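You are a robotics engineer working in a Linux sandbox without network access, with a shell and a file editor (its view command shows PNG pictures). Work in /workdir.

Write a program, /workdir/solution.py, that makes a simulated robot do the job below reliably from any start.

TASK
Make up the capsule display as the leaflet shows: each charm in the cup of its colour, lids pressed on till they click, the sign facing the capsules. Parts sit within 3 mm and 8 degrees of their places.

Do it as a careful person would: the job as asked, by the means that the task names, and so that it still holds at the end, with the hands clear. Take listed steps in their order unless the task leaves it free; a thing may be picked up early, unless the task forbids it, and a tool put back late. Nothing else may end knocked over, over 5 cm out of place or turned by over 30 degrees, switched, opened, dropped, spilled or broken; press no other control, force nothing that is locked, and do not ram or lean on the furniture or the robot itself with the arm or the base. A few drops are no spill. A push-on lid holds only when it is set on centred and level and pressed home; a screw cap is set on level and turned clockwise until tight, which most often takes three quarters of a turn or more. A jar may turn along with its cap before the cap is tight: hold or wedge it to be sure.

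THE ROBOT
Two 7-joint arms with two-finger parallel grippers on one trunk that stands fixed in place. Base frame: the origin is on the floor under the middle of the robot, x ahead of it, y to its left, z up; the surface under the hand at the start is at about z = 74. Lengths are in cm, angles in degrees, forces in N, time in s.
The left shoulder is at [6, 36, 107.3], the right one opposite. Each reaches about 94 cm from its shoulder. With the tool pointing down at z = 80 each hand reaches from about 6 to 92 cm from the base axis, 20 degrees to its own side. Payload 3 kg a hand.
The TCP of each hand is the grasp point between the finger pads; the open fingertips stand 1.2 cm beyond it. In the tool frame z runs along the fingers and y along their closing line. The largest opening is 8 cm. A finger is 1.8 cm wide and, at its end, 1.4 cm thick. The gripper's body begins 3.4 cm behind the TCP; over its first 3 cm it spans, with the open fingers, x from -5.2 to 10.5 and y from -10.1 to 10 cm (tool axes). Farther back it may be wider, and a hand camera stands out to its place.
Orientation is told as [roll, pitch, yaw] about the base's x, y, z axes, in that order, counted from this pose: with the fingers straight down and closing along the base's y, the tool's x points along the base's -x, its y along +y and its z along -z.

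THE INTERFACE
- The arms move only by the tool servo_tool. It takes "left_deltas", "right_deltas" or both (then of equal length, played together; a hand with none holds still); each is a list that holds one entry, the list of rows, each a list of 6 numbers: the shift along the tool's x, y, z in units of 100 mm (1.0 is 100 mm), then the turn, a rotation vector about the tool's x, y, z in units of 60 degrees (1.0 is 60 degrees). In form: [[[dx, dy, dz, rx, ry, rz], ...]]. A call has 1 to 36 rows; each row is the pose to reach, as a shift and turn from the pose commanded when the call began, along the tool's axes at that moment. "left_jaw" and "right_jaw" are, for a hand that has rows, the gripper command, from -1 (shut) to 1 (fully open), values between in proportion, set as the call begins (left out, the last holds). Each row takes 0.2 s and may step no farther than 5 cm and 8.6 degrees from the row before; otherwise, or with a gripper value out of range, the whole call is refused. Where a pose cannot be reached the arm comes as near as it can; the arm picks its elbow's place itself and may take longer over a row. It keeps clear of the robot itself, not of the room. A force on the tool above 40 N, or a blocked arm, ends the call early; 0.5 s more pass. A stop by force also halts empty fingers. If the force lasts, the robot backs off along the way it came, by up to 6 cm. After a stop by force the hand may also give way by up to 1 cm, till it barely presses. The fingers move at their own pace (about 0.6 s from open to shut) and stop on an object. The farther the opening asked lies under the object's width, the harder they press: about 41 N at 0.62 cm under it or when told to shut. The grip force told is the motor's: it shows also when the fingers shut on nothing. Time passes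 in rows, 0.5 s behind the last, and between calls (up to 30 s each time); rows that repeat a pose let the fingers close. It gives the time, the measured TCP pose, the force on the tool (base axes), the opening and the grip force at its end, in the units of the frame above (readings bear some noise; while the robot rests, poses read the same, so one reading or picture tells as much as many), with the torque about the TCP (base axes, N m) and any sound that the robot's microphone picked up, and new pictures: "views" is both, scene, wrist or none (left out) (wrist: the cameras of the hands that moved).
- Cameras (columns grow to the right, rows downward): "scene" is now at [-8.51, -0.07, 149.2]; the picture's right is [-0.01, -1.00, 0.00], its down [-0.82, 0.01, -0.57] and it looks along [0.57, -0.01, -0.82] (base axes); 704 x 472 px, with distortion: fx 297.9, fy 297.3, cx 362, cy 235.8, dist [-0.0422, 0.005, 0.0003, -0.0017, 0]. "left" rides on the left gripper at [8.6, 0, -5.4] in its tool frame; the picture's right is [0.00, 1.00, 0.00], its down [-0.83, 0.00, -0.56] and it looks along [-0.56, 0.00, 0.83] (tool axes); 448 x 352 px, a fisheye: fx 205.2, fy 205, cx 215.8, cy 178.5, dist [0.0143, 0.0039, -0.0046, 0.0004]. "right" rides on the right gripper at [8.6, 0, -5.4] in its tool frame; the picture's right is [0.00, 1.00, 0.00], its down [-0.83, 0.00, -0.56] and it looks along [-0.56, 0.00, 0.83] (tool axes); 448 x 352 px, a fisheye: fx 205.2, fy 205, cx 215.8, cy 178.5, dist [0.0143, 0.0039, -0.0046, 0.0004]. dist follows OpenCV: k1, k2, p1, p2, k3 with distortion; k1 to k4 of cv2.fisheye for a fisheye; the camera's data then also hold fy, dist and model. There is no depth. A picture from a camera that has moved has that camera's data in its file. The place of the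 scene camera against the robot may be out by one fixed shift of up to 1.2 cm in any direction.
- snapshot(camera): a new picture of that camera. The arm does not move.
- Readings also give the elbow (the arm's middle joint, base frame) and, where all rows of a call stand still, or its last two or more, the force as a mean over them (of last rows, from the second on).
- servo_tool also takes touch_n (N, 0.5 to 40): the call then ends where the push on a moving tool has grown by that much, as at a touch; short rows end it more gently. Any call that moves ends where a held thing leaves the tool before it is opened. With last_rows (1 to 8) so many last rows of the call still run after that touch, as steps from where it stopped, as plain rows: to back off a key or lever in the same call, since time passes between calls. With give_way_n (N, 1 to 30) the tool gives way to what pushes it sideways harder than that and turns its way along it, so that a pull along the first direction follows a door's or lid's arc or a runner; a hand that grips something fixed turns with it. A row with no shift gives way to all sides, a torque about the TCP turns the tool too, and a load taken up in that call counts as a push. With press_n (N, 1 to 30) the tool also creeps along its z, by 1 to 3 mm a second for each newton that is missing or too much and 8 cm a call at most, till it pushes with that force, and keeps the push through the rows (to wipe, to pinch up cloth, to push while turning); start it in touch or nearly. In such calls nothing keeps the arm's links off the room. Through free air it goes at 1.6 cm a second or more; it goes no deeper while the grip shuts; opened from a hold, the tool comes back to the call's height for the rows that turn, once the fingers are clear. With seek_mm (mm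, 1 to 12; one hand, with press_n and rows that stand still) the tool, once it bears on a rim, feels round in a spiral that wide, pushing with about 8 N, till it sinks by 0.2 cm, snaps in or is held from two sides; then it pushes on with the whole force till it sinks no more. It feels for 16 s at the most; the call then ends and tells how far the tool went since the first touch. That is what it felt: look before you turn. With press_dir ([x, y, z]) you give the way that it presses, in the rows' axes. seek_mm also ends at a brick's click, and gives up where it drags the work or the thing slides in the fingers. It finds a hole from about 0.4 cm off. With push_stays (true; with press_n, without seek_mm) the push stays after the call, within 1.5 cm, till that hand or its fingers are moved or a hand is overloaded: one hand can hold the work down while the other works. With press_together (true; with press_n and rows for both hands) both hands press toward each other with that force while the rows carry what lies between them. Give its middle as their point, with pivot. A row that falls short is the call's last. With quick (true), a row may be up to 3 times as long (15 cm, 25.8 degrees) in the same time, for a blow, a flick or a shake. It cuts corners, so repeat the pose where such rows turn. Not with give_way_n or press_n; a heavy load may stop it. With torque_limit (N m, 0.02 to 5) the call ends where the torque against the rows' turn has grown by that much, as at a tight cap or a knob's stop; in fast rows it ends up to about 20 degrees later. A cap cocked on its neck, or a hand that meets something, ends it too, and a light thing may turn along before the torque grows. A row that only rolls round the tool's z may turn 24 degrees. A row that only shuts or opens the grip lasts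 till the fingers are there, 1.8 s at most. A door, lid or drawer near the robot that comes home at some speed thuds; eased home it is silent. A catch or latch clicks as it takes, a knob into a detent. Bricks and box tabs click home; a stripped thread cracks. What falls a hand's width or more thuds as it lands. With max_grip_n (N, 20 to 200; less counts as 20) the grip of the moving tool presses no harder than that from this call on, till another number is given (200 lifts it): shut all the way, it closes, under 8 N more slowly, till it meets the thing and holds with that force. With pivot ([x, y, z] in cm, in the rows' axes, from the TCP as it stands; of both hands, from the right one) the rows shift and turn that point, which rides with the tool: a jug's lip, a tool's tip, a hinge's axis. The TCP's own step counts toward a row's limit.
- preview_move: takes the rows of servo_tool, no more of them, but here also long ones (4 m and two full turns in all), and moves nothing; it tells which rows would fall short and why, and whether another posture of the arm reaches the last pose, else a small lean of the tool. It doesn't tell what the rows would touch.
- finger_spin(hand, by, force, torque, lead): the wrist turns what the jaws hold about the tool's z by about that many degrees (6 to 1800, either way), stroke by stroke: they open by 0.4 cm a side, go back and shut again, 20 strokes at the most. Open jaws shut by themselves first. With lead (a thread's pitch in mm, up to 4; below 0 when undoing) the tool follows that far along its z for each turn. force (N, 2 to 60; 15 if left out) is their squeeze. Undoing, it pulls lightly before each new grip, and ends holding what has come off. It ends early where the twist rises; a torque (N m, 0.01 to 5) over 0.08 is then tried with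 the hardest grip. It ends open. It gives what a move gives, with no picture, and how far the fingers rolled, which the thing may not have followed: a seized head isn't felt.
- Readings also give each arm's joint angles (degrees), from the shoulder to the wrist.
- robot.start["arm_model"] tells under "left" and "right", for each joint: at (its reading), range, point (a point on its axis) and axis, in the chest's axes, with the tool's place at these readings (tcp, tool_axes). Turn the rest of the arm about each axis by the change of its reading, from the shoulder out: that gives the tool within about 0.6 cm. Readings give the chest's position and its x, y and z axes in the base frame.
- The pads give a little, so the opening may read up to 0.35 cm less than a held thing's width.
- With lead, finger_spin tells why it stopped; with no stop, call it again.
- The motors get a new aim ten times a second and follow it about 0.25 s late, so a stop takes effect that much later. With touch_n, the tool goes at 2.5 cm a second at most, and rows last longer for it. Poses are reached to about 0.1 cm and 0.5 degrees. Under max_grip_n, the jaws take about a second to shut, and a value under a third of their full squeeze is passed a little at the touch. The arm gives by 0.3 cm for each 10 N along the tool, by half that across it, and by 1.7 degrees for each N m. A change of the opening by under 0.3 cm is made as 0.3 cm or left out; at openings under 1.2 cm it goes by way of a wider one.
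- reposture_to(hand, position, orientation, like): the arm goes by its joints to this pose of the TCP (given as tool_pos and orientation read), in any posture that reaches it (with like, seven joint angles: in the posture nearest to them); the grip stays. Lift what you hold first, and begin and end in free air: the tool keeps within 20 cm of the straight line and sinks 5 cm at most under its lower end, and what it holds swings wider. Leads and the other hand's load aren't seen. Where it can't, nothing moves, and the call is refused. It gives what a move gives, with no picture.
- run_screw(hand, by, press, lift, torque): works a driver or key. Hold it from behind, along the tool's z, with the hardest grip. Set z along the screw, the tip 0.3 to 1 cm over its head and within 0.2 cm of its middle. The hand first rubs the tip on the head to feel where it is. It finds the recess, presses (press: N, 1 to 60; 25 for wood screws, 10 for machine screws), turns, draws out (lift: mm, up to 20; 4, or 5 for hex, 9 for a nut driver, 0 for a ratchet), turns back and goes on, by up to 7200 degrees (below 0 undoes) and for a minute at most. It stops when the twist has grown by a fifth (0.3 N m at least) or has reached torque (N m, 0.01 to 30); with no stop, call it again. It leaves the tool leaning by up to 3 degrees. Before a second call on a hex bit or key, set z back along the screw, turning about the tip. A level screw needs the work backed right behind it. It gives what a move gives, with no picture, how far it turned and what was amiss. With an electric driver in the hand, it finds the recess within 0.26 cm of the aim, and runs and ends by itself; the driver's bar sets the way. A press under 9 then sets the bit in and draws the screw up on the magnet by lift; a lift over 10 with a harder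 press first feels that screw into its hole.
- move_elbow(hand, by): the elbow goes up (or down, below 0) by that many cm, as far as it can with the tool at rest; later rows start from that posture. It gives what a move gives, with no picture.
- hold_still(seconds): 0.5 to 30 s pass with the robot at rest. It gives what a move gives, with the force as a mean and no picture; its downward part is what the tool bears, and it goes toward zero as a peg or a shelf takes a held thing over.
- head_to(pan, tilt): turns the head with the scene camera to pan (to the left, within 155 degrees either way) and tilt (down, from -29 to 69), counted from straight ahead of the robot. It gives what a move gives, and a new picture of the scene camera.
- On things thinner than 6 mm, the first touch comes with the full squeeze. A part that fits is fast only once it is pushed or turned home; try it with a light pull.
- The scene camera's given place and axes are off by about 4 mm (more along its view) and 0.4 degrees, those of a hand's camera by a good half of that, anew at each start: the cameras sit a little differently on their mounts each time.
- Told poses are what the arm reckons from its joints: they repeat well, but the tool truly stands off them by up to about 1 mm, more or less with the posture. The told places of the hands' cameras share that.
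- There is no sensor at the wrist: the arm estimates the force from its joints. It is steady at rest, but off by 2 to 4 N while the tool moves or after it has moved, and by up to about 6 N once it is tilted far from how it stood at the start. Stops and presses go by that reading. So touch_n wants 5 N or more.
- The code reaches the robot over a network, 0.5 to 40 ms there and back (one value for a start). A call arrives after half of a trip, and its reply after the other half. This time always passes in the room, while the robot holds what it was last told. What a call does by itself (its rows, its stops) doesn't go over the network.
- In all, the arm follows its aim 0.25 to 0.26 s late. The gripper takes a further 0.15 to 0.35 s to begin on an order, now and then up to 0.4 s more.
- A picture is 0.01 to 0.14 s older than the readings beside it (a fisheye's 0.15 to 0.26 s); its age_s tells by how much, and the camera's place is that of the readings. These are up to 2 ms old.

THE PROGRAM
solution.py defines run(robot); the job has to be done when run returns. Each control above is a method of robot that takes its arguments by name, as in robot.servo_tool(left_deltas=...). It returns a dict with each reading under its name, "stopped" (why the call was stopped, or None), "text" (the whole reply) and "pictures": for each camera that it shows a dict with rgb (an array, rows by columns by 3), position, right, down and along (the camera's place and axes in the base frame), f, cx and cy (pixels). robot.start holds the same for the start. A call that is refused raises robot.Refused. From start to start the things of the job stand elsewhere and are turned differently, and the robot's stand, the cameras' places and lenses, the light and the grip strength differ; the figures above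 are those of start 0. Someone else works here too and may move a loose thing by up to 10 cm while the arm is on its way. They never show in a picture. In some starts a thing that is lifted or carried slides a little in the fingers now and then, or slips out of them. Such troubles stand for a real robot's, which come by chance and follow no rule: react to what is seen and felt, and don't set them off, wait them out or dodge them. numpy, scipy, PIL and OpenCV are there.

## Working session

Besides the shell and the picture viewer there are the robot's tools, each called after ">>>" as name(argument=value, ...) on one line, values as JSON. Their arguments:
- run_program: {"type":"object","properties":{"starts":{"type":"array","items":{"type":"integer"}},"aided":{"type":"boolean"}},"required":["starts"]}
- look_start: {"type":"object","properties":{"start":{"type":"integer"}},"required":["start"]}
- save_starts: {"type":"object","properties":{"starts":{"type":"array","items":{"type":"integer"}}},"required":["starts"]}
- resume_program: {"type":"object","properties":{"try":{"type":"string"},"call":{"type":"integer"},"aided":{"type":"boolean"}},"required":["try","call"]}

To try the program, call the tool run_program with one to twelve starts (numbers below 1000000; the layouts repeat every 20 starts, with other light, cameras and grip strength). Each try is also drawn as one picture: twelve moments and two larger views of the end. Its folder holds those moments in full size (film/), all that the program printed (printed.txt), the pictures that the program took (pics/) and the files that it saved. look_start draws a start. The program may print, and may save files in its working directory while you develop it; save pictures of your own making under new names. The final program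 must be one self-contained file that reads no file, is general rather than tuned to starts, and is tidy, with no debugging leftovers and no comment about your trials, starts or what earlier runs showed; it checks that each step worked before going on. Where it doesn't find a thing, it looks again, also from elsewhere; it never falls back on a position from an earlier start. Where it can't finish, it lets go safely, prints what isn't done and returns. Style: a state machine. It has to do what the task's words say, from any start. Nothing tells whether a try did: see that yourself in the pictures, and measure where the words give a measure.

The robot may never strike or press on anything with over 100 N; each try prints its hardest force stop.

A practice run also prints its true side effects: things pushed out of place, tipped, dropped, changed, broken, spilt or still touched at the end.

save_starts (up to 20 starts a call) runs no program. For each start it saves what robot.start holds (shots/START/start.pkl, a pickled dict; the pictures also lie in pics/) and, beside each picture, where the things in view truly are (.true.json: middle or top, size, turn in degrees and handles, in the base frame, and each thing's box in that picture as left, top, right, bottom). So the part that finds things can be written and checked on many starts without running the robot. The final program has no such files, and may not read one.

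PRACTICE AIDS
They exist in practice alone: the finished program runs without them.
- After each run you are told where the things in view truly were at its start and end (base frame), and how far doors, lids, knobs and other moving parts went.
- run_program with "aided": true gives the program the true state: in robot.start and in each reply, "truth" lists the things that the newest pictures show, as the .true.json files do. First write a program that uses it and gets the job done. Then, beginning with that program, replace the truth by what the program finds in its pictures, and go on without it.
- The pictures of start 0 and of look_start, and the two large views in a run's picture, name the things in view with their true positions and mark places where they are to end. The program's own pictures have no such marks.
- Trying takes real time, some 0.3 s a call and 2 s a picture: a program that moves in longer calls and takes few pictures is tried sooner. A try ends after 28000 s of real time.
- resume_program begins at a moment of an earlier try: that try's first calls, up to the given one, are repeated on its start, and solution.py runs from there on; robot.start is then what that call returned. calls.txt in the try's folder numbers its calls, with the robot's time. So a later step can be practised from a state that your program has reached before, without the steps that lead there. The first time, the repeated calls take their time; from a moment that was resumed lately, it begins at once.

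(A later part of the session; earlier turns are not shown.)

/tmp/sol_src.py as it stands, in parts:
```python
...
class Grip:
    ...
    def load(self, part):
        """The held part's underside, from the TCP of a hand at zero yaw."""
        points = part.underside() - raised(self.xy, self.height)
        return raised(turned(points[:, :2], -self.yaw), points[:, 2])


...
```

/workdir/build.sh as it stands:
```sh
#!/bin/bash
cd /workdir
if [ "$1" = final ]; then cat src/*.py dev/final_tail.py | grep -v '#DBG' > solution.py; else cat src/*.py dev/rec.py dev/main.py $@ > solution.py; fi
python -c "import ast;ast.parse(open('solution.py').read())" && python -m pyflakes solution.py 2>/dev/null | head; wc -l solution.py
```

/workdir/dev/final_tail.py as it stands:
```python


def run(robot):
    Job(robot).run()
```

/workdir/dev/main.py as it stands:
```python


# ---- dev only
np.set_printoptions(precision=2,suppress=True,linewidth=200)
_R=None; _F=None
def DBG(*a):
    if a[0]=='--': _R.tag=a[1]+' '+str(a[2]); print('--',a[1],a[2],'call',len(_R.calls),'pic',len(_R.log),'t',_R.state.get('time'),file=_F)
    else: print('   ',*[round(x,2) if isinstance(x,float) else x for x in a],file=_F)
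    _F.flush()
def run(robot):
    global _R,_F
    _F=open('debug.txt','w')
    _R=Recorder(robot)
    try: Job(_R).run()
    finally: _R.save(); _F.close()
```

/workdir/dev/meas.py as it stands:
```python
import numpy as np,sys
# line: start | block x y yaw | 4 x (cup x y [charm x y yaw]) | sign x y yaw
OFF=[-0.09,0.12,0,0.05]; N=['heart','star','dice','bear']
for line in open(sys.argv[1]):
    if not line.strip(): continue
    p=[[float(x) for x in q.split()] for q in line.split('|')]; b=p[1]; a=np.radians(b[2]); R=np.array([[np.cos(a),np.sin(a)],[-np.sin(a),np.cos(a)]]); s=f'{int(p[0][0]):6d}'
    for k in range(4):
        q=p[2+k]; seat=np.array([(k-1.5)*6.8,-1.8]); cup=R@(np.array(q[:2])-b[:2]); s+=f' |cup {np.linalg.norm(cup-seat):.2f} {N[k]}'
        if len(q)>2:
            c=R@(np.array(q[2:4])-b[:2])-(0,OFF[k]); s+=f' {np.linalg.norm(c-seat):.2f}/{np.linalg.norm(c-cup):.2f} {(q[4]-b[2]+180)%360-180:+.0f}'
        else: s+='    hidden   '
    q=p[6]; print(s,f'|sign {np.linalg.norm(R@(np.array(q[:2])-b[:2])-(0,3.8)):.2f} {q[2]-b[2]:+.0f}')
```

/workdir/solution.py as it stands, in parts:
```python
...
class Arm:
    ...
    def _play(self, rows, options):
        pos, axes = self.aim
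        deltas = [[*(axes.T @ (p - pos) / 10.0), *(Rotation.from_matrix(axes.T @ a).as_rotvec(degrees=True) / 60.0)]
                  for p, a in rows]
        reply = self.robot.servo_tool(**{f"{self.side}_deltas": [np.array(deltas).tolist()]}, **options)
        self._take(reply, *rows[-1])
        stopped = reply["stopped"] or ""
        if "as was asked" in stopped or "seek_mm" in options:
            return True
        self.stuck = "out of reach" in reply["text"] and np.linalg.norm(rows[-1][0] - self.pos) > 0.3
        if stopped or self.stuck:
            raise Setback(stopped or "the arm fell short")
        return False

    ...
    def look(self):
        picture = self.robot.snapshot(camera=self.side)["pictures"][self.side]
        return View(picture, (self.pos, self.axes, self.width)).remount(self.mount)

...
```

```bash
cd /workdir && for r in 050_start7 050_start11; do awk "/-- locate \('sign'/{p=1} p" runs/$r/debug.txt | grep -a '^-- ' | awk '{printf "%s ", $2}'; echo; awk "/-- locate \('sign'/{p=1} p" runs/$r/debug.txt | grep -a 'lid on' | cut -c1-120; done; ./build.sh final && python dev/lint.py | head -2 && awk 'length>120' solution.py | wc -l; grep -c DBG solution.py
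```

```text
locate plan approach take carry line_up feel_sign slot_sign find_block find_block carry line_up feel_sign regrip_sign line_up feel_sign slot_sign leave_sign check_sign choose check check_lid choose check check_lid choose check check_lid choose check check_lid choose finish 
    lid on True 1.0 [0.04 0.1 ] [ 0.06 -0.01] 0.07 0.09 0.51
    lid on True 0.83 [-0.01  0.17] [0.05 0.01] 0.09 0.11 0.05
    lid on True 1.0 [ 0.11 -0.07] [0.07 0.05] 0.08 0.13 -2.5
    lid on True 1.0 [-0.09  0.06] [0.11 0.06] 0.16 0.11 -1.15
locate plan approach take carry line_up find_block find_block carry line_up feel_sign slot_sign leave_sign check_sign choose check check_lid choose check check_lid choose check check_lid choose check check_lid nudge_capsule check_lid choose finish 
    lid on True 1.0 [-0.06 -0.01] [0.07 0.04] 0.11 0.05 2.66
    lid on True 0.93 [0.02 0.06] [-0.01 -0.06] 0.09 0.03 0.35
    lid on True 1.0 [-0.01  0.09] [ 0.04 -0.07] 0.12 0.04 -0.84
    lid on True 1.0 [ 0.04 -0.08] [ 0.13 -0.05] 0.11 0.17 0.66
    lid on True 1.0 [-0.06 -0.02] [ 0.08 -0.02] 0.11 0.07 0.14
2131 solution.py
unused globals []
View [] set(); Plan [] set(); Solid [] set(); Prism [] set(); Relief [] set(); Setback [] set(); Arm [] set(); Part [] set(); Bench [] set(); Grip [] set(); Stance [] set(); Move [] set(); Job [] set(); 
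0
0
```

>>> run_program(starts=[72412,73513,74614,75715,76816,77917,78018,79119,80220,81321,82422,83523])

```text
start 72412: the program ran to its end; ended at 1023 s after 510 calls; force stops 0; side effects: none; picture: runs/051_start72412/film.png
truly, at the start (base frame, cm): capsule display block middle [60.3, -9.1, 75.2], turned -90.0 degrees; capsule cup middle [50.9, 18.2, 75.3], turned -74.0 degrees; heart charm middle [50.8, -21.6, 74.6], turned -102.0 degrees; capsule cup middle [39.4, -0.1, 75.3], turned -29.0 degrees; star charm middle [70.2, -9.6, 74.6], turned 49.0 degrees; capsule cup middle [43.7, 15.8, 75.3], turned 175.0 degrees; dice charm middle [43.9, 6.5, 74.8], turned 50.0 degrees; capsule cup middle [69.6, 18.3, 75.3], turned 164.0 degrees; bear charm middle [49.7, -4.4, 74.6], turned -23.0 degrees; capsule sign middle [57.5, -34.3, 78.8], turned -78.0 degrees; capsule lid middle [41.9, -22.2, 75.3], turned 172.0 degrees; capsule lid middle [44.7, -32.5, 75.3], turned -151.0 degrees; capsule lid middle [43.2, -9.8, 75.3], turned -156.0 degrees; capsule lid middle [78.1, -33.1, 75.3], turned 39.0 degrees; sign rest middle [57.5, -34.3, 75.1], turned -78.0 degrees; screw-on key ring middle [49.9, 31.5, 77.0], turned -90.0 degrees
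truly, at the end (base frame, cm): capsule display block middle [60.2, -9.5, 75.2], turned -90.0 degrees; capsule cup middle [58.4, 0.7, 76.7], turned -75.0 degrees; heart charm middle [58.5, 0.8, 76.4], turned -91.0 degrees; capsule cup middle [58.5, -6.2, 76.7], turned -76.0 degrees; star charm middle [58.7, -6.1, 76.4], turned -87.0 degrees; capsule cup middle [58.5, -12.8, 76.7], turned 175.0 degrees; dice charm middle [58.4, -12.9, 76.6], turned -90.0 degrees; capsule cup middle [58.5, -19.6, 76.7], turned 160.0 degrees; bear charm middle [58.6, -19.7, 76.4], turned -91.0 degrees; capsule sign middle [64.0, -9.6, 79.6], turned -90.0 degrees; capsule lid middle [58.4, 0.7, 78.9], turned 170.0 degrees; capsule lid middle [58.5, -6.2, 78.9], turned -161.0 degrees; capsule lid middle [58.5, -12.8, 78.9], turned -161.0 degrees; capsule lid middle [58.6, -19.6, 79.0], turned 41.0 degrees; letter bead middle [49.9, 45.4, 75.6], turned -95.0 degrees; flower bead middle [49.9, 40.8, 75.4], turned -90.0 degrees
Setback in line_up (cup of the green capsule): stopped in row 2 (left hand): the held thing left the tool
Setback in carry (lid of the blue capsule): stopped in row 6 (right hand): the held thing left the tool
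The display is made up.

start 73513: the program ran to its end; ended at 738 s after 368 calls; force stops 0; side effects: none; picture: runs/051_start73513/film.png
truly, at the start (base frame, cm): capsule display block middle [53.4, -3.0, 75.2], turned 91.0 degrees; capsule cup middle [32.8, 21.6, 75.3], turned 84.0 degrees; heart charm middle [57.3, 22.7, 74.6], turned -159.0 degrees; capsule cup middle [27.6, 10.5, 75.3], turned 7.0 degrees; star charm middle [37.8, -14.9, 74.6], turned 34.0 degrees; capsule cup middle [44.4, 31.4, 75.3], turned -53.0 degrees; dice charm middle [37.8, -19.1, 74.8], turned 170.0 degrees; capsule cup middle [45.2, 19.6, 75.3], turned 96.0 degrees; bear charm middle [63.8, 28.8, 74.6], turned -140.0 degrees; capsule sign middle [48.2, -26.6, 78.8], turned -90.0 degrees; capsule lid middle [29.7, -30.4, 75.3], turned -124.0 degrees; capsule lid middle [40.1, -28.0, 75.3], turned 99.0 degrees; capsule lid middle [28.8, -19.9, 75.3], turned -104.0 degrees; capsule lid middle [39.8, -4.6, 75.3], turned 130.0 degrees; sign rest middle [48.2, -26.6, 75.1], turned -90.0 degrees; bead loop middle [89.9, 24.5, 104.1], turned -86.0 degrees
truly, at the end (base frame, cm): capsule display block middle [53.4, -3.3, 75.2], turned 91.0 degrees; capsule cup middle [55.3, -13.4, 76.7], turned 86.0 degrees; capsule cup middle [55.3, -6.6, 76.7], turned 8.0 degrees; star charm middle [55.2, -6.5, 76.4], turned 90.0 degrees; capsule cup middle [55.2, 0.1, 76.7], turned -50.0 degrees; dice charm middle [55.3, 0.2, 76.6], turned 91.0 degrees; capsule cup middle [55.0, 6.9, 76.7], turned 97.0 degrees; bear charm middle [55.0, 6.9, 76.4], turned 91.0 degrees; capsule sign middle [49.6, -3.3, 79.6], turned 91.0 degrees; capsule lid middle [55.0, 6.9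, 79.0], turned -124.0 degrees; capsule lid middle [55.3, -6.6, 78.9], turned 50.0 degrees; capsule lid middle [55.2, 0.1, 79.0], turned -104.0 degrees; capsule lid middle [55.3, -13.4, 78.9], turned 133.0 degrees; letter bead middle [39.9, 55.4, 75.6], turned -95.0 degrees; flower bead middle [39.9, 50.8, 75.4], turned -90.0 degrees; letter bead middle [45.5, 50.8, 75.6], turned -93.0 degrees
The display is made up.

start 74614: the program ran to its end; ended at 694 s after 376 calls; force stops 0; side effects: none; picture: runs/051_start74614/film.png
truly, at the start (base frame, cm): capsule display block middle [57.0, 18.2, 75.2], turned -79.0 degrees; capsule cup middle [40.3, 37.9, 75.3], turned 74.0 degrees; heart charm middle [48.3, 40.0, 74.6], turned -174.0 degrees; capsule cup middle [42.2, 17.1, 75.3], turned 82.0 degrees; star charm middle [62.0, 48.7, 74.6], turned 101.0 degrees; capsule cup middle [42.7, 27.0, 75.3], turned 124.0 degrees; dice charm middle [33.4, -1.8, 74.8], turned -114.0 degrees; capsule cup middle [57.0, 37.7, 75.3], turned 168.0 degrees; bear charm middle [53.9, -1.3, 74.6], turned 158.0 degrees; capsule sign middle [61.5, -8.0, 78.8], turned -86.0 degrees; capsule lid middle [32.1, 25.4, 75.3], turned -40.0 degrees; capsule lid middle [40.9, -8.9, 75.3], turned 140.0 degrees; capsule lid middle [49.1, -18.0, 75.3], turned 1.0 degrees; capsule lid middle [38.5, 6.3, 75.3], turned -41.0 degrees; leaflet middle [78.7, 16.7, 87.3], turned -89.0 degrees; cracked bead middle [56.1, 56.6, 75.6], turned -95.0 degrees
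truly, at the end (base frame, cm): capsule display block middle [57.0, 18.4, 75.2], turned -79.0 degrees; capsule cup middle [53.3, 28.2, 76.7], turned 76.0 degrees; heart charm middle [53.2, 28.1, 76.4], turned -79.0 degrees; capsule cup middle [54.6, 21.4, 76.7], turned 84.0 degrees; star charm middle [54.8, 21.4, 76.4], turned -79.0 degrees; capsule cup middle [55.8, 14.7, 76.7], turned 125.0 degrees; dice charm middle [55.9, 14.8, 76.6], turned -79.0 degrees; capsule cup middle [57.3, 8.0, 76.7], turned 170.0 degrees; bear charm middle [57.3, 8.1, 76.4], turned -77.0 degrees; capsule sign middle [60.7, 19.1, 79.6], turned -79.0 degrees; capsule lid middle [54.6, 21.4, 78.9], turned -38.0 degrees; capsule lid middle [55.9, 14.7, 79.0], turned 142.0 degrees; capsule lid middle [57.3, 8.0, 79.0], turned 2.0 degrees; capsule lid middle [53.3, 28.2, 79.0], turned -40.0 degrees; screw-on key ring middle [44.9, 56.5, 77.0], turned -90.0 degrees; star bead middle [45.0, 61.2, 75.4], turned -90.0 degrees
The display is made up.

start 75715: the program ran to its end; ended at 775 s after 400 calls; force stops 0; side effects: none; picture: runs/051_start75715/film.png
truly, at the start (base frame, cm): capsule display block middle [50.9, 11.6, 75.2], turned -93.0 degrees; capsule cup middle [47.0, 32.7, 75.3], turned -29.0 degrees; heart charm middle [27.9, -17.0, 74.6], turned 77.0 degrees; capsule cup middle [33.8, 30.7, 75.3], turned 89.0 degrees; star charm middle [61.0, -1.1, 74.6], turned 94.0 degrees; capsule cup middle [37.8, 17.3, 75.3], turned 29.0 degrees; dice charm middle [29.4, 10.4, 74.8], turned 101.0 degrees; capsule cup middle [31.8, 52.4, 75.3], turned -88.0 degrees; bear charm middle [38.0, -12.5, 74.6], turned -5.0 degrees; capsule sign middle [56.0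, -13.8, 78.8], turned -84.0 degrees; capsule lid middle [59.8, -23.3, 75.3], turned -174.0 degrees; capsule lid middle [37.6, 4.8, 75.3], turned 17.0 degrees; capsule lid middle [37.3, -6.1, 75.3], turned 106.0 degrees; capsule lid middle [41.5, -19.0, 75.3], turned -120.0 degrees; sign rest middle [56.0, -13.8, 75.1], turned -84.0 degrees; leaflet middle [78.3, 6.7, 87.3], turned -75.0 degrees
truly, at the end (base frame, cm): capsule display block middle [50.8, 11.4, 75.2], turned -94.0 degrees; capsule cup middle [49.7, 21.7, 76.7], turned -32.0 degrees; heart charm middle [49.6, 21.8, 76.4], turned -94.0 degrees; capsule cup middle [49.3, 15.0, 76.7], turned 99.0 degrees; capsule cup middle [48.9, 8.3, 76.7], turned 38.0 degrees; dice charm middle [48.9, 8.3, 76.6], turned -94.0 degrees; capsule cup middle [48.5, 1.5, 76.7], turned -141.0 degrees; bear charm middle [48.5, 1.5, 76.4], turned -94.0 degrees; capsule sign middle [54.6, 11.3, 79.6], turned -93.0 degrees; capsule lid middle [48.5, 1.5, 79.0], turned -177.0 degrees; capsule lid middle [49.7, 21.7, 78.9], turned 8.0 degrees; capsule lid middle [49.3, 14.9, 79.0], turned 113.0 degrees; capsule lid middle [48.9, 8.2, 79.0], turned -102.0 degrees; screw-on key ring middle [39.9, 51.5, 77.0], turned -90.0 degrees; star bead middle [40.0, 56.2, 75.4], turned -90.0 degrees; spare bead middle [45.5, 56.2, 75.6], turned -86.0 degrees
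Setback in carry (charm of the yellow capsule): stopped in row 14 (left hand): the held thing left the tool
The display is made up.

start 76816: the program ran to its end; ended at 811 s after 390 calls; force stops 0; side effects: none; picture: runs/051_start76816/film.png
truly, at the start (base frame, cm): capsule display block middle [56.7, 12.4, 75.2], turned 89.0 degrees; capsule cup middle [31.7, 17.3, 75.3], turned 0.0 degrees; heart charm middle [40.9, 18.2, 74.6], turned 2.0 degrees; capsule cup middle [34.2, 25.6, 75.3], turned 96.0 degrees; star charm middle [52.7, -6.7, 74.6], turned 101.0 degrees; capsule cup middle [34.9, -8.6, 75.3], turned -172.0 degrees; dice charm middle [64.1, -14.9, 74.8], turned 145.0 degrees; capsule cup middle [33.8, 42.1, 75.3], turned -112.0 degrees; bear charm middle [42.7, 38.0, 74.6], turned -151.0 degrees; capsule sign middle [57.1, -17.2, 78.8], turned -73.0 degrees; capsule lid middle [40.1, 6.9, 75.3], turned 119.0 degrees; capsule lid middle [33.1, -25.1, 75.3], turned 54.0 degrees; capsule lid middle [41.9, -16.4, 75.3], turned -81.0 degrees; capsule lid middle [44.5, -4.0, 75.3], turned 73.0 degrees; sign rest middle [57.1, -17.2, 75.1], turned -73.0 degrees; screw-on key ring middle [44.9, 46.5, 77.0], turned -90.0 degrees
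truly, at the end (base frame, cm): capsule display block middle [56.7, 12.1, 75.2], turned 90.0 degrees; capsule cup middle [58.5, 1.9, 76.7], turned 0.0 degrees; heart charm middle [58.5, 1.9, 76.4], turned 89.0 degrees; capsule cup middle [58.4, 8.8, 76.7], turned 97.0 degrees; capsule cup middle [58.5, 15.4, 76.7], turned -173.0 degrees; capsule cup middle [58.6, 22.4, 76.7], turned -112.0 degrees; capsule sign middle [52.9, 12.1, 79.6], turned 90.0 degrees; capsule lid middle [58.5, 1.9, 78.9], turned 119.0 degrees; capsule lid middle [58.6, 22.4, 79.0], turned 53.0 degrees; capsule lid middle [58.5, 15.5, 79.0], turned -81.0 degrees; capsule lid middle [58.5, 8.7, 79.0], turned 75.0 degrees; screw-on key ring middle [44.9, 46.5, 77.0], turned -90.0 degrees; star bead middle [45.0, 51.2, 75.4], turned -90.0 degrees; flower bead middle [44.9, 55.8, 75.4], turned -90.0 degrees; letter bead middle [44.9, 60.4, 75.6], turned -95.0 degrees; spare bead middle [50.5, 51.2, 75.6], turned -86.0 degrees
The display is made up.

start 77917: the program ran to its end; ended at 811 s after 416 calls; force stops 0; side effects: none; picture: runs/051_start77917/film.png
truly, at the start (base frame, cm): capsule display block middle [56.3, 4.0, 75.2], turned -94.0 degrees; capsule cup middle [33.8, 17.6, 75.3], turned 0.0 degrees; heart charm middle [44.6, 5.9, 74.6], turned -110.0 degrees; capsule cup middle [38.5, 33.6, 75.3], turned 150.0 degrees; star charm middle [45.7, 0.8, 74.6], turned -165.0 degrees; capsule cup middle [43.9, 14.0, 75.3], turned 109.0 degrees; dice charm middle [35.7, 4.0, 74.8], turned -170.0 degrees; capsule cup middle [53.5, 25.4, 75.3], turned -156.0 degrees; bear charm middle [43.7, -16.1, 74.6], turned 147.0 degrees; capsule sign middle [51.2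, -17.6, 78.8], turned -85.0 degrees; capsule lid middle [41.7, -23.1, 75.3], turned -31.0 degrees; capsule lid middle [59.0, -29.4, 75.3], turned 171.0 degrees; capsule lid middle [34.1, -7.4, 75.3], turned -71.0 degrees; capsule lid middle [68.1, -26.1, 75.3], turned 27.0 degrees; sign rest middle [51.2, -17.6, 75.1], turned -85.0 degrees; screw-on key ring middle [44.9, 41.5, 77.0], turned -90.0 degrees
truly, at the end (base frame, cm): capsule display block middle [56.3, 3.9, 75.2], turned -95.0 degrees; capsule cup middle [55.4, 14.3, 76.7], turned -5.0 degrees; heart charm middle [55.2, 14.3, 76.4], turned -94.0 degrees; capsule cup middle [54.8, 7.4, 76.7], turned 156.0 degrees; capsule cup middle [54.3, 0.6, 76.7], turned 115.0 degrees; capsule cup middle [53.7, -6.1, 76.7], turned -161.0 degrees; bear charm middle [53.8, -6.1, 76.4], turned -94.0 degrees; capsule sign middle [60.1, 3.7, 79.6], turned -95.0 degrees; capsule lid middle [54.8, 7.4, 78.9], turned -25.0 degrees; capsule lid middle [53.7, -6.1, 79.0], turned -143.0 degrees; capsule lid middle [55.4, 14.2, 79.0], turned -65.0 degrees; capsule lid middle [54.3, 0.6, 79.0], turned 33.0 degrees; letter bead middle [44.9, 55.4, 75.6], turned -95.0 degrees; flower bead middle [44.9, 50.8, 75.4], turned -90.0 degrees; star bead middle [45.0, 46.2, 75.4], turned -90.0 degrees; screw-on key ring middle [44.9, 41.5, 77.0], turned -90.0 degrees
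The display is made up.

start 78018: the program ran to its end; ended at 744 s after 389 calls; force stops 0; side effects: none; picture: runs/051_start78018/film.png
truly, at the start (base frame, cm): capsule display block middle [64.3, -12.7, 75.2], turned -22.0 degrees; capsule cup middle [56.9, 16.1, 75.3], turned -3.0 degrees; heart charm middle [75.4, -26.7, 74.6], turned -159.0 degrees; capsule cup middle [50.4, 32.8, 75.3], turned 73.0 degrees; star charm middle [51.2, 16.1, 74.6], turned -116.0 degrees; capsule cup middle [49.4, 8.3, 75.3], turned 128.0 degrees; dice charm middle [50.5, 1.9, 74.8], turned -111.0 degrees; capsule cup middle [63.7, 5.2, 75.3], turned -130.0 degrees; bear charm middle [69.8, 12.2, 74.6], turned -94.0 degrees; capsule sign middle [74.8, -34.5, 78.8], turned -54.0 degrees; capsule lid middle [49.4, -39.3, 75.3], turned -81.0 degrees; capsule lid middle [64.1, -30.1, 75.3], turned 121.0 degrees; capsule lid middle [55.8, -30.2, 75.3], turned -139.0 degrees; capsule lid middle [47.7, -31.3, 75.3], turned -163.0 degrees; screw-on key ring middle [59.9, 31.5, 77.0], turned -90.0 degrees; cracked bead middle [71.1, 31.6, 75.6], turned -95.0 degrees
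truly, at the end (base frame, cm): capsule display block middle [64.2, -12.6, 75.2], turned -22.0 degrees; capsule cup middle [54.1, -10.4, 76.7], turned -5.0 degrees; capsule cup middle [60.4, -13.0, 76.7], turned 71.0 degrees; capsule cup middle [66.7, -15.5, 76.7], turned 132.0 degrees; capsule cup middle [73.0, -18.1, 76.7], turned -133.0 degrees; bear charm middle [73.0, -18.0, 76.4], turned -20.0 degrees; capsule sign middle [65.7, -9.1, 79.6], turned -23.0 degrees; capsule lid middle [73.0, -18.1, 79.0], turned -82.0 degrees; capsule lid middle [54.1, -10.4, 79.0], turned 119.0 degrees; capsule lid middle [60.4, -13.0, 78.9], turned -140.0 degrees; capsule lid middle [66.7, -15.5, 79.0], turned -155.0 degrees; letter bead middle [59.9, 45.4, 75.6], turned -95.0 degrees; flower bead middle [59.9, 40.8, 75.4], turned -90.0 degrees; star bead middle [60.0, 36.2, 75.4], turned -90.0 degrees; spare bead middle [65.5, 45.4, 75.6], turned -89.0 degrees; bead bar middle [68.5, 58.5, 81.0], turned -90.0 degrees
The display is made up.

start 79119: the program ran to its end; ended at 908 s after 460 calls; force stops 0; side effects: none; picture: runs/051_start79119/film.png
truly, at the start (base frame, cm): capsule display block middle [62.0, -2.0, 75.2], turned -89.0 degrees; capsule cup middle [68.8, 26.7, 75.3], turned 56.0 degrees; heart charm middle [51.3, 1.6, 74.6], turned 101.0 degrees; capsule cup middle [49.5, 31.6, 75.3], turned -180.0 degrees; star charm middle [62.1, 24.6, 74.6], turned 80.0 degrees; capsule cup middle [43.0, 24.9, 75.3], turned 77.0 degrees; dice charm middle [44.6, 0.8, 74.8], turned -21.0 degrees; capsule cup middle [46.6, 16.4, 75.3], turned 71.0 degrees; bear charm middle [49.3, -16.6, 74.6], turned 36.0 degrees; capsule sign middle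 [74.9, -22.7, 78.8], turned -108.0 degrees; capsule lid middle [41.1, -9.1, 75.3], turned 142.0 degrees; capsule lid middle [43.0, -33.0, 75.3], turned -90.0 degrees; capsule lid middle [51.7, -28.1, 75.3], turned -153.0 degrees; capsule lid middle [39.3, -19.7, 75.3], turned 145.0 degrees; sign rest middle [74.9, -22.7, 75.1], turned -108.0 degrees; screw-on key ring middle [49.9, 41.5, 77.0], turned -90.0 degrees
truly, at the end (base frame, cm): capsule display block middle [62.0, -2.2, 75.2], turned -89.0 degrees; capsule cup middle [60.0, 8.0, 76.7], turned 57.0 degrees; heart charm middle [60.1, 8.0, 76.4], turned -89.0 degrees; capsule cup middle [60.1, 1.2, 76.7], turned -179.0 degrees; star charm middle [60.3, 1.2, 76.4], turned -90.0 degrees; capsule cup middle [60.3, -5.6, 76.7], turned 80.0 degrees; dice charm middle [60.3, -5.6, 76.6], turned -90.0 degrees; capsule cup middle [60.4, -12.4, 76.7], turned 72.0 degrees; bear charm middle [60.5, -12.4, 76.4], turned -88.0 degrees; capsule sign middle [65.8, -2.2, 79.6], turned -89.0 degrees; capsule lid middle [60.1, 8.0, 79.0], turned 103.0 degrees; capsule lid middle [60.4, -12.4, 78.9], turned -89.0 degrees; capsule lid middle [60.3, -5.6, 78.9], turned -160.0 degrees; capsule lid middle [60.1, 1.2, 79.0], turned 135.0 degrees; letter bead middle [49.9, 55.4, 75.6], turned -95.0 degrees; flower bead middle [49.9, 50.8, 75.4], turned -90.0 degrees
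Setback in carry (cup of the yellow capsule): stopped in row 18 (left hand): the held thing left the tool
Setback in carry (cup of the blue capsule): stopped in row 16 (left hand): the held thing left the tool
The display is made up.

start 80220: the program ran to its end; ended at 997 s after 542 calls; force stops 1, the hardest at 40 N; side effects: none; picture: runs/051_start80220/film.png
truly, at the start (base frame, cm): capsule display block middle [53.0, 15.2, 75.2], turned -90.0 degrees; capsule cup middle [31.1, 11.8, 75.3], turned 173.0 degrees; heart charm middle [37.2, -6.4, 74.6], turned 31.0 degrees; capsule cup middle [30.6, 19.3, 75.3], turned 88.0 degrees; star charm middle [43.1, -4.2, 74.6], turned 62.0 degrees; capsule cup middle [43.9, 34.6, 75.3], turned -32.0 degrees; dice charm middle [61.5, 13.3, 74.8], turned -133.0 degrees; capsule cup middle [61.6, 35.0, 75.3], turned 69.0 degrees; bear charm middle [42.5, 12.1, 74.6], turned -138.0 degrees; capsule sign middle [42.9, -17.1, 78.8], turned -65.0 degrees; capsule lid middle [28.5, 2.4, 75.3], turned 81.0 degrees; capsule lid middle [39.3, 6.0, 75.3], turned -5.0 degrees; capsule lid middle [51.1, -6.4, 75.3], turned 112.0 degrees; capsule lid middle [27.7, -20.2, 75.3], turned -53.0 degrees; sign rest middle [42.9, -17.1, 75.1], turned -65.0 degrees; cracked bead middle [51.1, 51.6, 75.6], turned -95.0 degrees
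truly, at the end (base frame, cm): capsule display block middle [52.3, 14.6, 75.2], turned -88.0 degrees; capsule cup middle [50.3, 24.8, 76.7], turned 175.0 degrees; heart charm middle [50.2, 24.7, 76.4], turned -89.0 degrees; capsule cup middle [50.4, 17.8, 76.7], turned 109.0 degrees; star charm middle [50.5, 17.9, 76.4], turned -89.0 degrees; capsule cup middle [50.6, 11.2, 76.7], turned -31.0 degrees; dice charm middle [50.6, 11.1, 76.6], turned -89.0 degrees; capsule cup middle [50.9, 4.3, 76.7], turned 72.0 degrees; bear charm middle [51.0, 4.3, 76.4], turned -88.0 degrees; capsule sign middle [56.1, 14.6, 79.6], turned -89.0 degrees; capsule lid middle [50.6, 11.2, 78.9], turned 83.0 degrees; capsule lid middle [50.3, 24.8, 79.0], turned -4.0 degrees; capsule lid middle [50.4, 17.8, 78.9], turned 113.0 degrees; capsule lid middle [50.9, 4.3, 78.9], turned -50.0 degrees; screw-on key ring middle [39.9, 51.5, 77.0], turned -90.0 degrees; star bead middle [40.0, 56.2, 75.4], turned -90.0 degrees
Setback in take (cup of the yellow capsule): stopped in row 1 (left hand): the force on the tool passed its limit at 40 N (the readings are from after the stop)
The display is made up.

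start 81321: the program ran to its end; ended at 877 s after 440 calls; force stops 0; side effects: none; picture: runs/051_start81321/film.png
truly, at the start (base frame, cm): capsule display block middle [48.4, 5.5, 75.2], turned -91.0 degrees; capsule cup middle [36.8, -5.8, 75.3], turned 152.0 degrees; heart charm middle [29.7, -2.1, 74.6], turned 28.0 degrees; capsule cup middle [55.5, 24.4, 75.3], turned 69.0 degrees; star charm middle [36.7, 4.4, 74.6], turned 123.0 degrees; capsule cup middle [38.1, 27.3, 75.3], turned -179.0 degrees; dice charm middle [32.0, -17.4, 74.8], turned -58.0 degrees; capsule cup middle [60.5, 33.4, 75.3], turned 122.0 degrees; bear charm middle [53.6, 36.3, 74.6], turned 177.0 degrees; capsule sign middle [49.8, -23.0, 78.8], turned -74.0 degrees; capsule lid middle [39.1, -15.5, 75.3], turned -92.0 degrees; capsule lid middle [59.3, -11.7, 75.3], turned -105.0 degrees; capsule lid middle [29.2, -24.9, 75.3], turned 171.0 degrees; capsule lid middle [40.5, -25.9, 75.3], turned 87.0 degrees; sign rest middle [49.8, -23.0, 75.1], turned -74.0 degrees; leaflet middle [76.1, 2.1, 87.3], turned -87.0 degrees
truly, at the end (base frame, cm): capsule display block middle [48.4, 5.3, 75.2], turned -91.0 degrees; capsule cup middle [46.8, 15.6, 76.7], turned 147.0 degrees; heart charm middle [46.6, 15.6, 76.4], turned -91.0 degrees; capsule cup middle [46.6, 8.7, 76.7], turned 71.0 degrees; star charm middle [46.8, 8.6, 76.4], turned -91.0 degrees; capsule cup middle [46.6, 2.0, 76.7], turned -180.0 degrees; dice charm middle [46.7, 2.0, 76.6], turned -91.0 degrees; capsule cup middle [46.4, -4.9, 76.7], turned 120.0 degrees; bear charm middle [46.5, -5.0, 76.4], turned -91.0 degrees; capsule sign middle [52.2, 5.2, 79.6], turned -91.0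 degrees; capsule lid middle [46.8, 15.6, 79.0], turned -93.0 degrees; capsule lid middle [46.7, 8.7, 79.0], turned -55.0 degrees; capsule lid middle [46.4, -4.9, 79.0], turned 167.0 degrees; capsule lid middle [46.6, 2.0, 78.9], turned 95.0 degrees; screw-on key ring middle [39.9, 46.5, 77.0], turned -90.0 degrees; star bead middle [40.0, 51.2, 75.4], turned -90.0 degrees
The display is made up.

start 82422: the program ran to its end; ended at 745 s after 370 calls; force stops 0; side effects: none; picture: runs/051_start82422/film.png
truly, at the start (base frame, cm): capsule display block middle [55.2, 9.9, 75.2], turned 92.0 degrees; capsule cup middle [32.6, 42.1, 75.3], turned 158.0 degrees; heart charm middle [38.4, 19.8, 74.6], turned 26.0 degrees; capsule cup middle [39.8, 12.9, 75.3], turned 67.0 degrees; star charm middle [55.9, 29.3, 74.6], turned -173.0 degrees; capsule cup middle [31.3, 19.6, 75.3], turned 106.0 degrees; dice charm middle [38.2, 5.2, 74.8], turned 172.0 degrees; capsule cup middle [42.0, 34.7, 75.3], turned -91.0 degrees; bear charm middle [36.8, 28.7, 74.6], turned 13.0 degrees; capsule sign middle [57.8, -11.5, 78.8], turned -60.0 degrees; capsule lid middle [41.6, -17.9, 75.3], turned -59.0 degrees; capsule lid middle [37.2, -26.4, 75.3], turned 108.0 degrees; capsule lid middle [40.2, -0.7, 75.3], turned -60.0 degrees; capsule lid middle [34.2, -10.1, 75.3], turned 177.0 degrees; sign rest middle [57.8, -11.5, 75.1], turned -60.0 degrees; leaflet middle [77.5, -3.5, 87.3], turned -82.0 degrees
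truly, at the end (base frame, cm): capsule display block middle [55.2, 9.8, 75.2], turned 92.0 degrees; capsule cup middle [57.3, -0.2, 76.7], turned 160.0 degrees; capsule cup middle [57.2, 6.5, 76.7], turned 69.0 degrees; star charm middle [57.1, 6.5, 76.4], turned 92.0 degrees; capsule cup middle [56.8, 13.2, 76.7], turned 88.0 degrees; dice charm middle [56.9, 13.3, 76.6], turned 95.0 degrees; capsule cup middle [56.7, 20.0, 76.7], turned -89.0 degrees; bear charm middle [56.6, 20.0, 76.4], turned 91.0 degrees; capsule sign middle [51.4, 9.7, 79.6], turned 92.0 degrees; capsule lid middle [56.8, 13.2, 79.0], turned -52.0 degrees; capsule lid middle [56.7, 20.0, 78.9], turned 109.0 degrees; capsule lid middle [57.3, -0.2, 78.9], turned -56.0 degrees; capsule lid middle [57.2, 6.5, 79.0], turned 178.0 degrees; screw-on key ring middle [44.9, 46.5, 77.0], turned -90.0 degrees; star bead middle [45.0, 51.2, 75.4], turned -90.0 degrees; flower bead middle [44.9, 55.8, 75.4], turned -90.0 degrees
The display is made up.

start 83523: the program ran to its end; ended at 796 s after 417 calls; force stops 0; side effects: none; picture: runs/051_start83523/film.png
truly, at the start (base frame, cm): capsule display block middle [69.3, -6.5, 75.2], turned -77.0 degrees; capsule cup middle [48.4, 0.5, 75.3], turned 46.0 degrees; heart charm middle [43.3, 14.0, 74.6], turned 48.0 degrees; capsule cup middle [45.1, 31.4, 75.3], turned -172.0 degrees; star charm middle [50.2, 15.9, 74.6], turned -34.0 degrees; capsule cup middle [56.9, 18.1, 75.3], turned 106.0 degrees; dice charm middle [41.6, -36.7, 74.8], turned 162.0 degrees; capsule cup middle [61.1, 26.2, 75.3], turned 15.0 degrees; bear charm middle [50.1, -20.0, 74.6], turned -167.0 degrees; capsule sign middle [70.7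, -30.3, 78.8], turned -74.0 degrees; capsule lid middle [50.0, -25.8, 75.3], turned 16.0 degrees; capsule lid middle [47.3, -35.8, 75.3], turned 163.0 degrees; capsule lid middle [55.4, -13.5, 75.3], turned -76.0 degrees; capsule lid middle [60.3, -31.3, 75.3], turned 41.0 degrees; sign rest middle [70.7, -30.3, 75.1], turned -74.0 degrees; screw-on key ring middle [54.9, 36.5, 77.0], turned -90.0 degrees
truly, at the end (base frame, cm): capsule display block middle [69.3, -6.4, 75.2], turned -77.0 degrees; capsule cup middle [65.3, 3.1, 76.7], turned 46.0 degrees; heart charm middle [65.2, 3.0, 76.4], turned -79.0 degrees; capsule cup middle [66.8, -3.5, 76.7], turned 151.0 degrees; star charm middle [66.9, -3.5, 76.4], turned -77.0 degrees; capsule cup middle [68.4, -10.1, 76.7], turned 80.0 degrees; dice charm middle [68.4, -10.2, 76.6], turned -75.0 degrees; capsule cup middle [69.9, -16.7, 76.7], turned 11.0 degrees; bear charm middle [70.0, -16.8, 76.4], turned -77.0 degrees; capsule sign middle [73.0, -5.6, 79.6], turned -77.0 degrees; capsule lid middle [66.8, -3.5, 79.0], turned 8.0 degrees; capsule lid middle [69.9, -16.7, 79.0], turned 149.0 degrees; capsule lid middle [65.3, 3.2, 79.0], turned -83.0 degrees; capsule lid middle [68.4, -10.0, 79.0], turned 15.0 degrees; letter bead middle [54.9, 50.4, 75.6], turned -95.0 degrees; flower bead middle [54.9, 45.8, 75.4], turned -90.0 degrees
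The display is made up.
```

```bash
cd /workdir && cp solution.py dev/final_051.py && cat > dev/e051.txt <<'EOF'
72412|60.2 -9.5 -90|58.4 0.7 58.5 0.8 -91|58.5 -6.2 58.7 -6.1 -87|58.5 -12.8 58.4 -12.9 -90|58.5 -19.6 58.6 -19.7 -91|64.0 -9.6 -90
73513|53.4 -3.3 91|55.3 -13.4|55.3 -6.6 55.2 -6.5 90|55.2 0.1 55.3 0.2 91|55.0 6.9 55.0 6.9 91|49.6 -3.3 91
74614|57.0 18.4 -79|53.3 28.2 53.2 28.1 -79|54.6 21.4 54.8 21.4 -79|55.8 14.7 55.9 14.8 -79|57.3 8.0 57.3 8.1 -77|60.7 19.1 -79
75715|50.8 11.4 -94|49.7 21.7 49.6 21.8 -94|49.3 15.0|48.9 8.3 48.9 8.3 -94|48.5 1.5 48.5 1.5 -94|54.6 11.3 -93
76816|56.7 12.1 90|58.5 1.9 58.5 1.9 89|58.4 8.8|58.5 15.4|58.6 22.4|52.9 12.1 90
77917|56.3 3.9 -95|55.4 14.3 55.2 14.3 -94|54.8 7.4|54.3 0.6|53.7 -6.1 53.8 -6.1 -94|60.1 3.7 -95
78018|64.2 -12.6 -22|54.1 -10.4|60.4 -13.0|66.7 -15.5|73.0 -18.1 73.0 -18.0 -20|65.7 -9.1 -23
79119|62.0 -2.2 -89|60.0 8.0 60.1 8.0 -89|60.1 1.2 60.3 1.2 -90|60.3 -5.6 60.3 -5.6 -90|60.4 -12.4 60.5 -12.4 -88|65.8 -2.2 -89
80220|52.3 14.6 -88|50.3 24.8 50.2 24.7 -89|50.4 17.8 50.5 17.9 -89|50.6 11.2 50.6 11.1 -89|50.9 4.3 51.0 4.3 -88|56.1 14.6 -89
81321|48.4 5.3 -91|46.8 15.6 46.6 15.6 -91|46.6 8.7 46.8 8.6 -91|46.6 2.0 46.7 2.0 -91|46.4 -4.9 46.5 -5.0 -91|52.2 5.2 -91
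82422|55.2 9.8 92|57.3 -0.2|57.2 6.5 57.1 6.5 92|56.8 13.2 56.9 13.3 95|56.7 20.0 56.6 20.0 91|51.4 9.7 92
83523|69.3 -6.4 -77|65.3 3.1 65.2 3.0 -79|66.8 -3.5 66.9 -3.5 -77|68.4 -10.1 68.4 -10.2 -75|69.9 -16.7 70.0 -16.8 -77|73.0 -5.6 -77
EOF
python dev/meas.py dev/e051.txt | tr -s ' '; sed -n 28,75p runs/051_start80220/calls.txt | tr '\n' ';' | sed 's/ s / /g; s/servo_tool/sv/g; s/snapshot/SNAP/g'; echo; ls runs/051_start80220/pics | grep png | sed -n 9,28p | tr '\n' ' '
```

```text
 72412 |cup 0.00 heart 0.21/0.21 -1 |cup 0.14 star 0.18/0.13 +3 |cup 0.14 dice 0.00/0.14 +0 |cup 0.14 bear 0.15/0.11 -1 |sign 0.10 +0
 73513 |cup 0.10 heart hidden |cup 0.08 star 0.18/0.10 -1 |cup 0.07 dice 0.17/0.14 +0 |cup 0.04 bear 0.04/0.05 +0 |sign 0.07 +0
 74614 |cup 0.13 heart 0.05/0.08 +0 |cup 0.02 star 0.10/0.09 +0 |cup 0.08 dice 0.08/0.14 +0 |cup 0.13 bear 0.09/0.10 +2 |sign 0.04 +0
 75715 |cup 0.02 heart 0.10/0.09 +0 |cup 0.10 star hidden |cup 0.21 dice 0.21/0.00 +0 |cup 0.26 bear 0.22/0.05 +0 |sign 0.17 +1
 76816 |cup 0.00 heart 0.09/0.09 -1 |cup 0.14 star hidden |cup 0.10 dice hidden |cup 0.14 bear hidden |sign 0.00 +0
 77917 |cup 0.08 heart 0.13/0.11 +1 |cup 0.04 star hidden |cup 0.11 dice hidden |cup 0.08 bear 0.13/0.05 +1 |sign 0.13 +0
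 78018 |cup 0.06 heart hidden |cup 0.03 star hidden |cup 0.05 dice hidden |cup 0.02 bear 0.04/0.06 +2 |sign 0.08 -1
 79119 |cup 0.04 heart 0.17/0.19 +0 |cup 0.05 star 0.05/0.08 -1 |cup 0.05 dice 0.05/0.00 -1 |cup 0.04 bear 0.08/0.05 +1 |sign 0.07 +0
 80220 |cup 0.17 heart 0.15/0.10 -1 |cup 0.14 star 0.04/0.10 -1 |cup 0.06 dice 0.04/0.10 -1 |cup 0.06 bear 0.10/0.05 +0 |sign 0.13 -1
 81321 |cup 0.07 heart 0.11/0.11 +0 |cup 0.07 star 0.13/0.13 +0 |cup 0.09 dice 0.17/0.10 +0 |cup 0.04 bear 0.13/0.11 +0 |sign 0.03 +0
 82422 |cup 0.14 heart hidden |cup 0.09 star 0.11/0.02 +0 |cup 0.10 dice 0.04/0.14 +3 |cup 0.08 bear 0.06/0.05 -1 |sign 0.03 +0
 83523 |cup 0.06 heart 0.12/0.08 -2 |cup 0.02 star 0.03/0.03 +0 |cup 0.09 dice 0.12/0.10 +2 |cup 0.07 bear 0.13/0.12 +0 |sign 0.05 +0
28 72.0 SNAP;29 76.1 sv;30 76.1 SNAP;31 81.3 sv;32 81.3 SNAP;33 84.2 sv;34 84.2 SNAP;35 86.4 sv;36 86.4 SNAP;37 88.2 sv;38 88.9 sv;39 90.6 sv;40 93.6 sv;41 99.5 sv;42 99.6 SNAP;43 100.5 sv;44 102.1 sv;45 103.6 sv;46 105.1 sv;47 107.1 sv;48 108.6 sv;49 110.8 sv;50 110.8 SNAP;51 114.0 sv;52 114.1 SNAP;53 117.8 sv;54 125.1 sv;55 125.1 SNAP;56 127.3 sv;57 127.3 SNAP;58 128.9 sv;59 129.6 sv;60 131.3 sv;61 134.3 sv;62 138.7 sv;63 138.7 SNAP;64 141.1 sv;65 141.1 SNAP;66 144.0 sv;67 145.0 sv;68 146.5 sv;69 148.0 sv;70 149.6 sv;71 151.5 sv;72 153.0 sv;73 155.2 sv;74 155.2 SNAP;75 157.1 sv;
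020_right.png 022_right.png 025_right.png 027_right.png 031_left.png 034_left.png 036_left.png 039_scene.png 042_left.png 044_left.png 047_left.png 055_left.png 065_left.png 067_left.png 072_right.png 074_right.png 081_right.png 083_right.png 094_right.png 096_right.png 
```

View /workdir/runs/051_start80220/film.png

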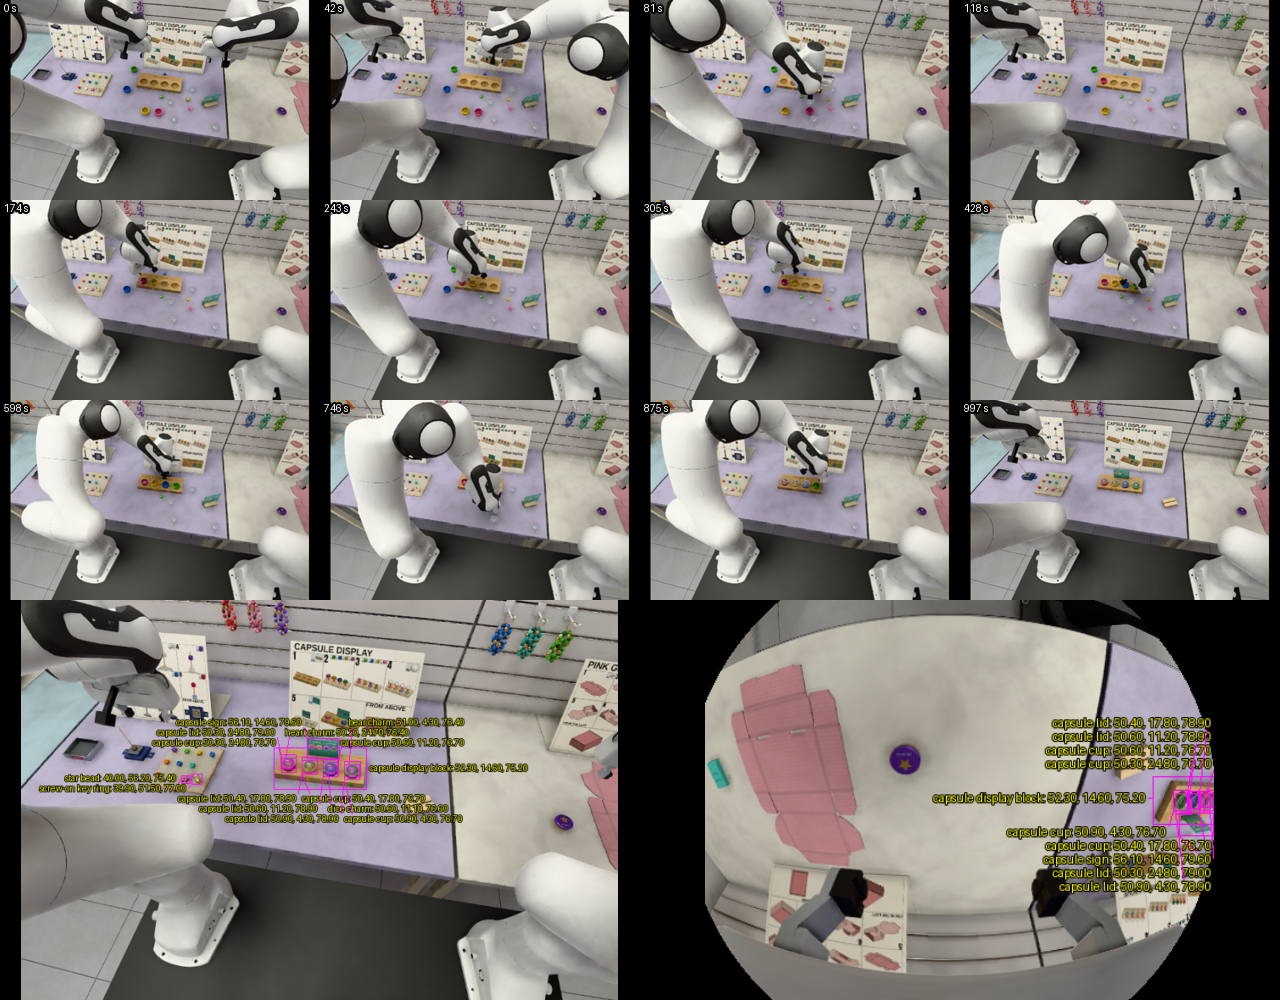

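```bash
cd /workdir && python - <<'EOF'
import cv2,numpy as np,glob,os,json
d='runs/051_start80220/pics'
fs=[f for f in sorted(glob.glob(d+'/*.png')) if 83<=int(os.path.basename(f)[:3])<=215 and 'scene' not in f]
print(len(fs),[os.path.basename(f)[:5] for f in fs])
fs=fs[:9]+fs[9:-6:3][:3]+fs[-6:]
ims=[]
for f in fs:
    im=cv2.resize(cv2.imread(f),(299,235)); j=json.load(open(f[:-4]+'.json'))
    cv2.putText(im,f"{os.path.basename(f)[:5]} {np.round(j['position'],1)}",(5,14),0,0.45,(0,0,255),1); ims.append(im)
cv2.imwrite('v/a.png',np.vstack([np.hstack(ims[k:k+6]) for k in range(0,18,6)]))
EOF
```

```text
33 ['083_r', '094_r', '096_r', '101_l', '104_l', '106_l', '115_l', '117_l', '120_l', '122_l', '124_l', '126_l', '128_l', '131_l', '133_l', '135_l', '137_l', '148_l', '150_l', '152_l', '162_l', '164_l', '166_l', '175_l', '177_l', '179_l', '188_l', '191_l', '193_l', '204_l', '206_l', '208_l', '215_l']
```

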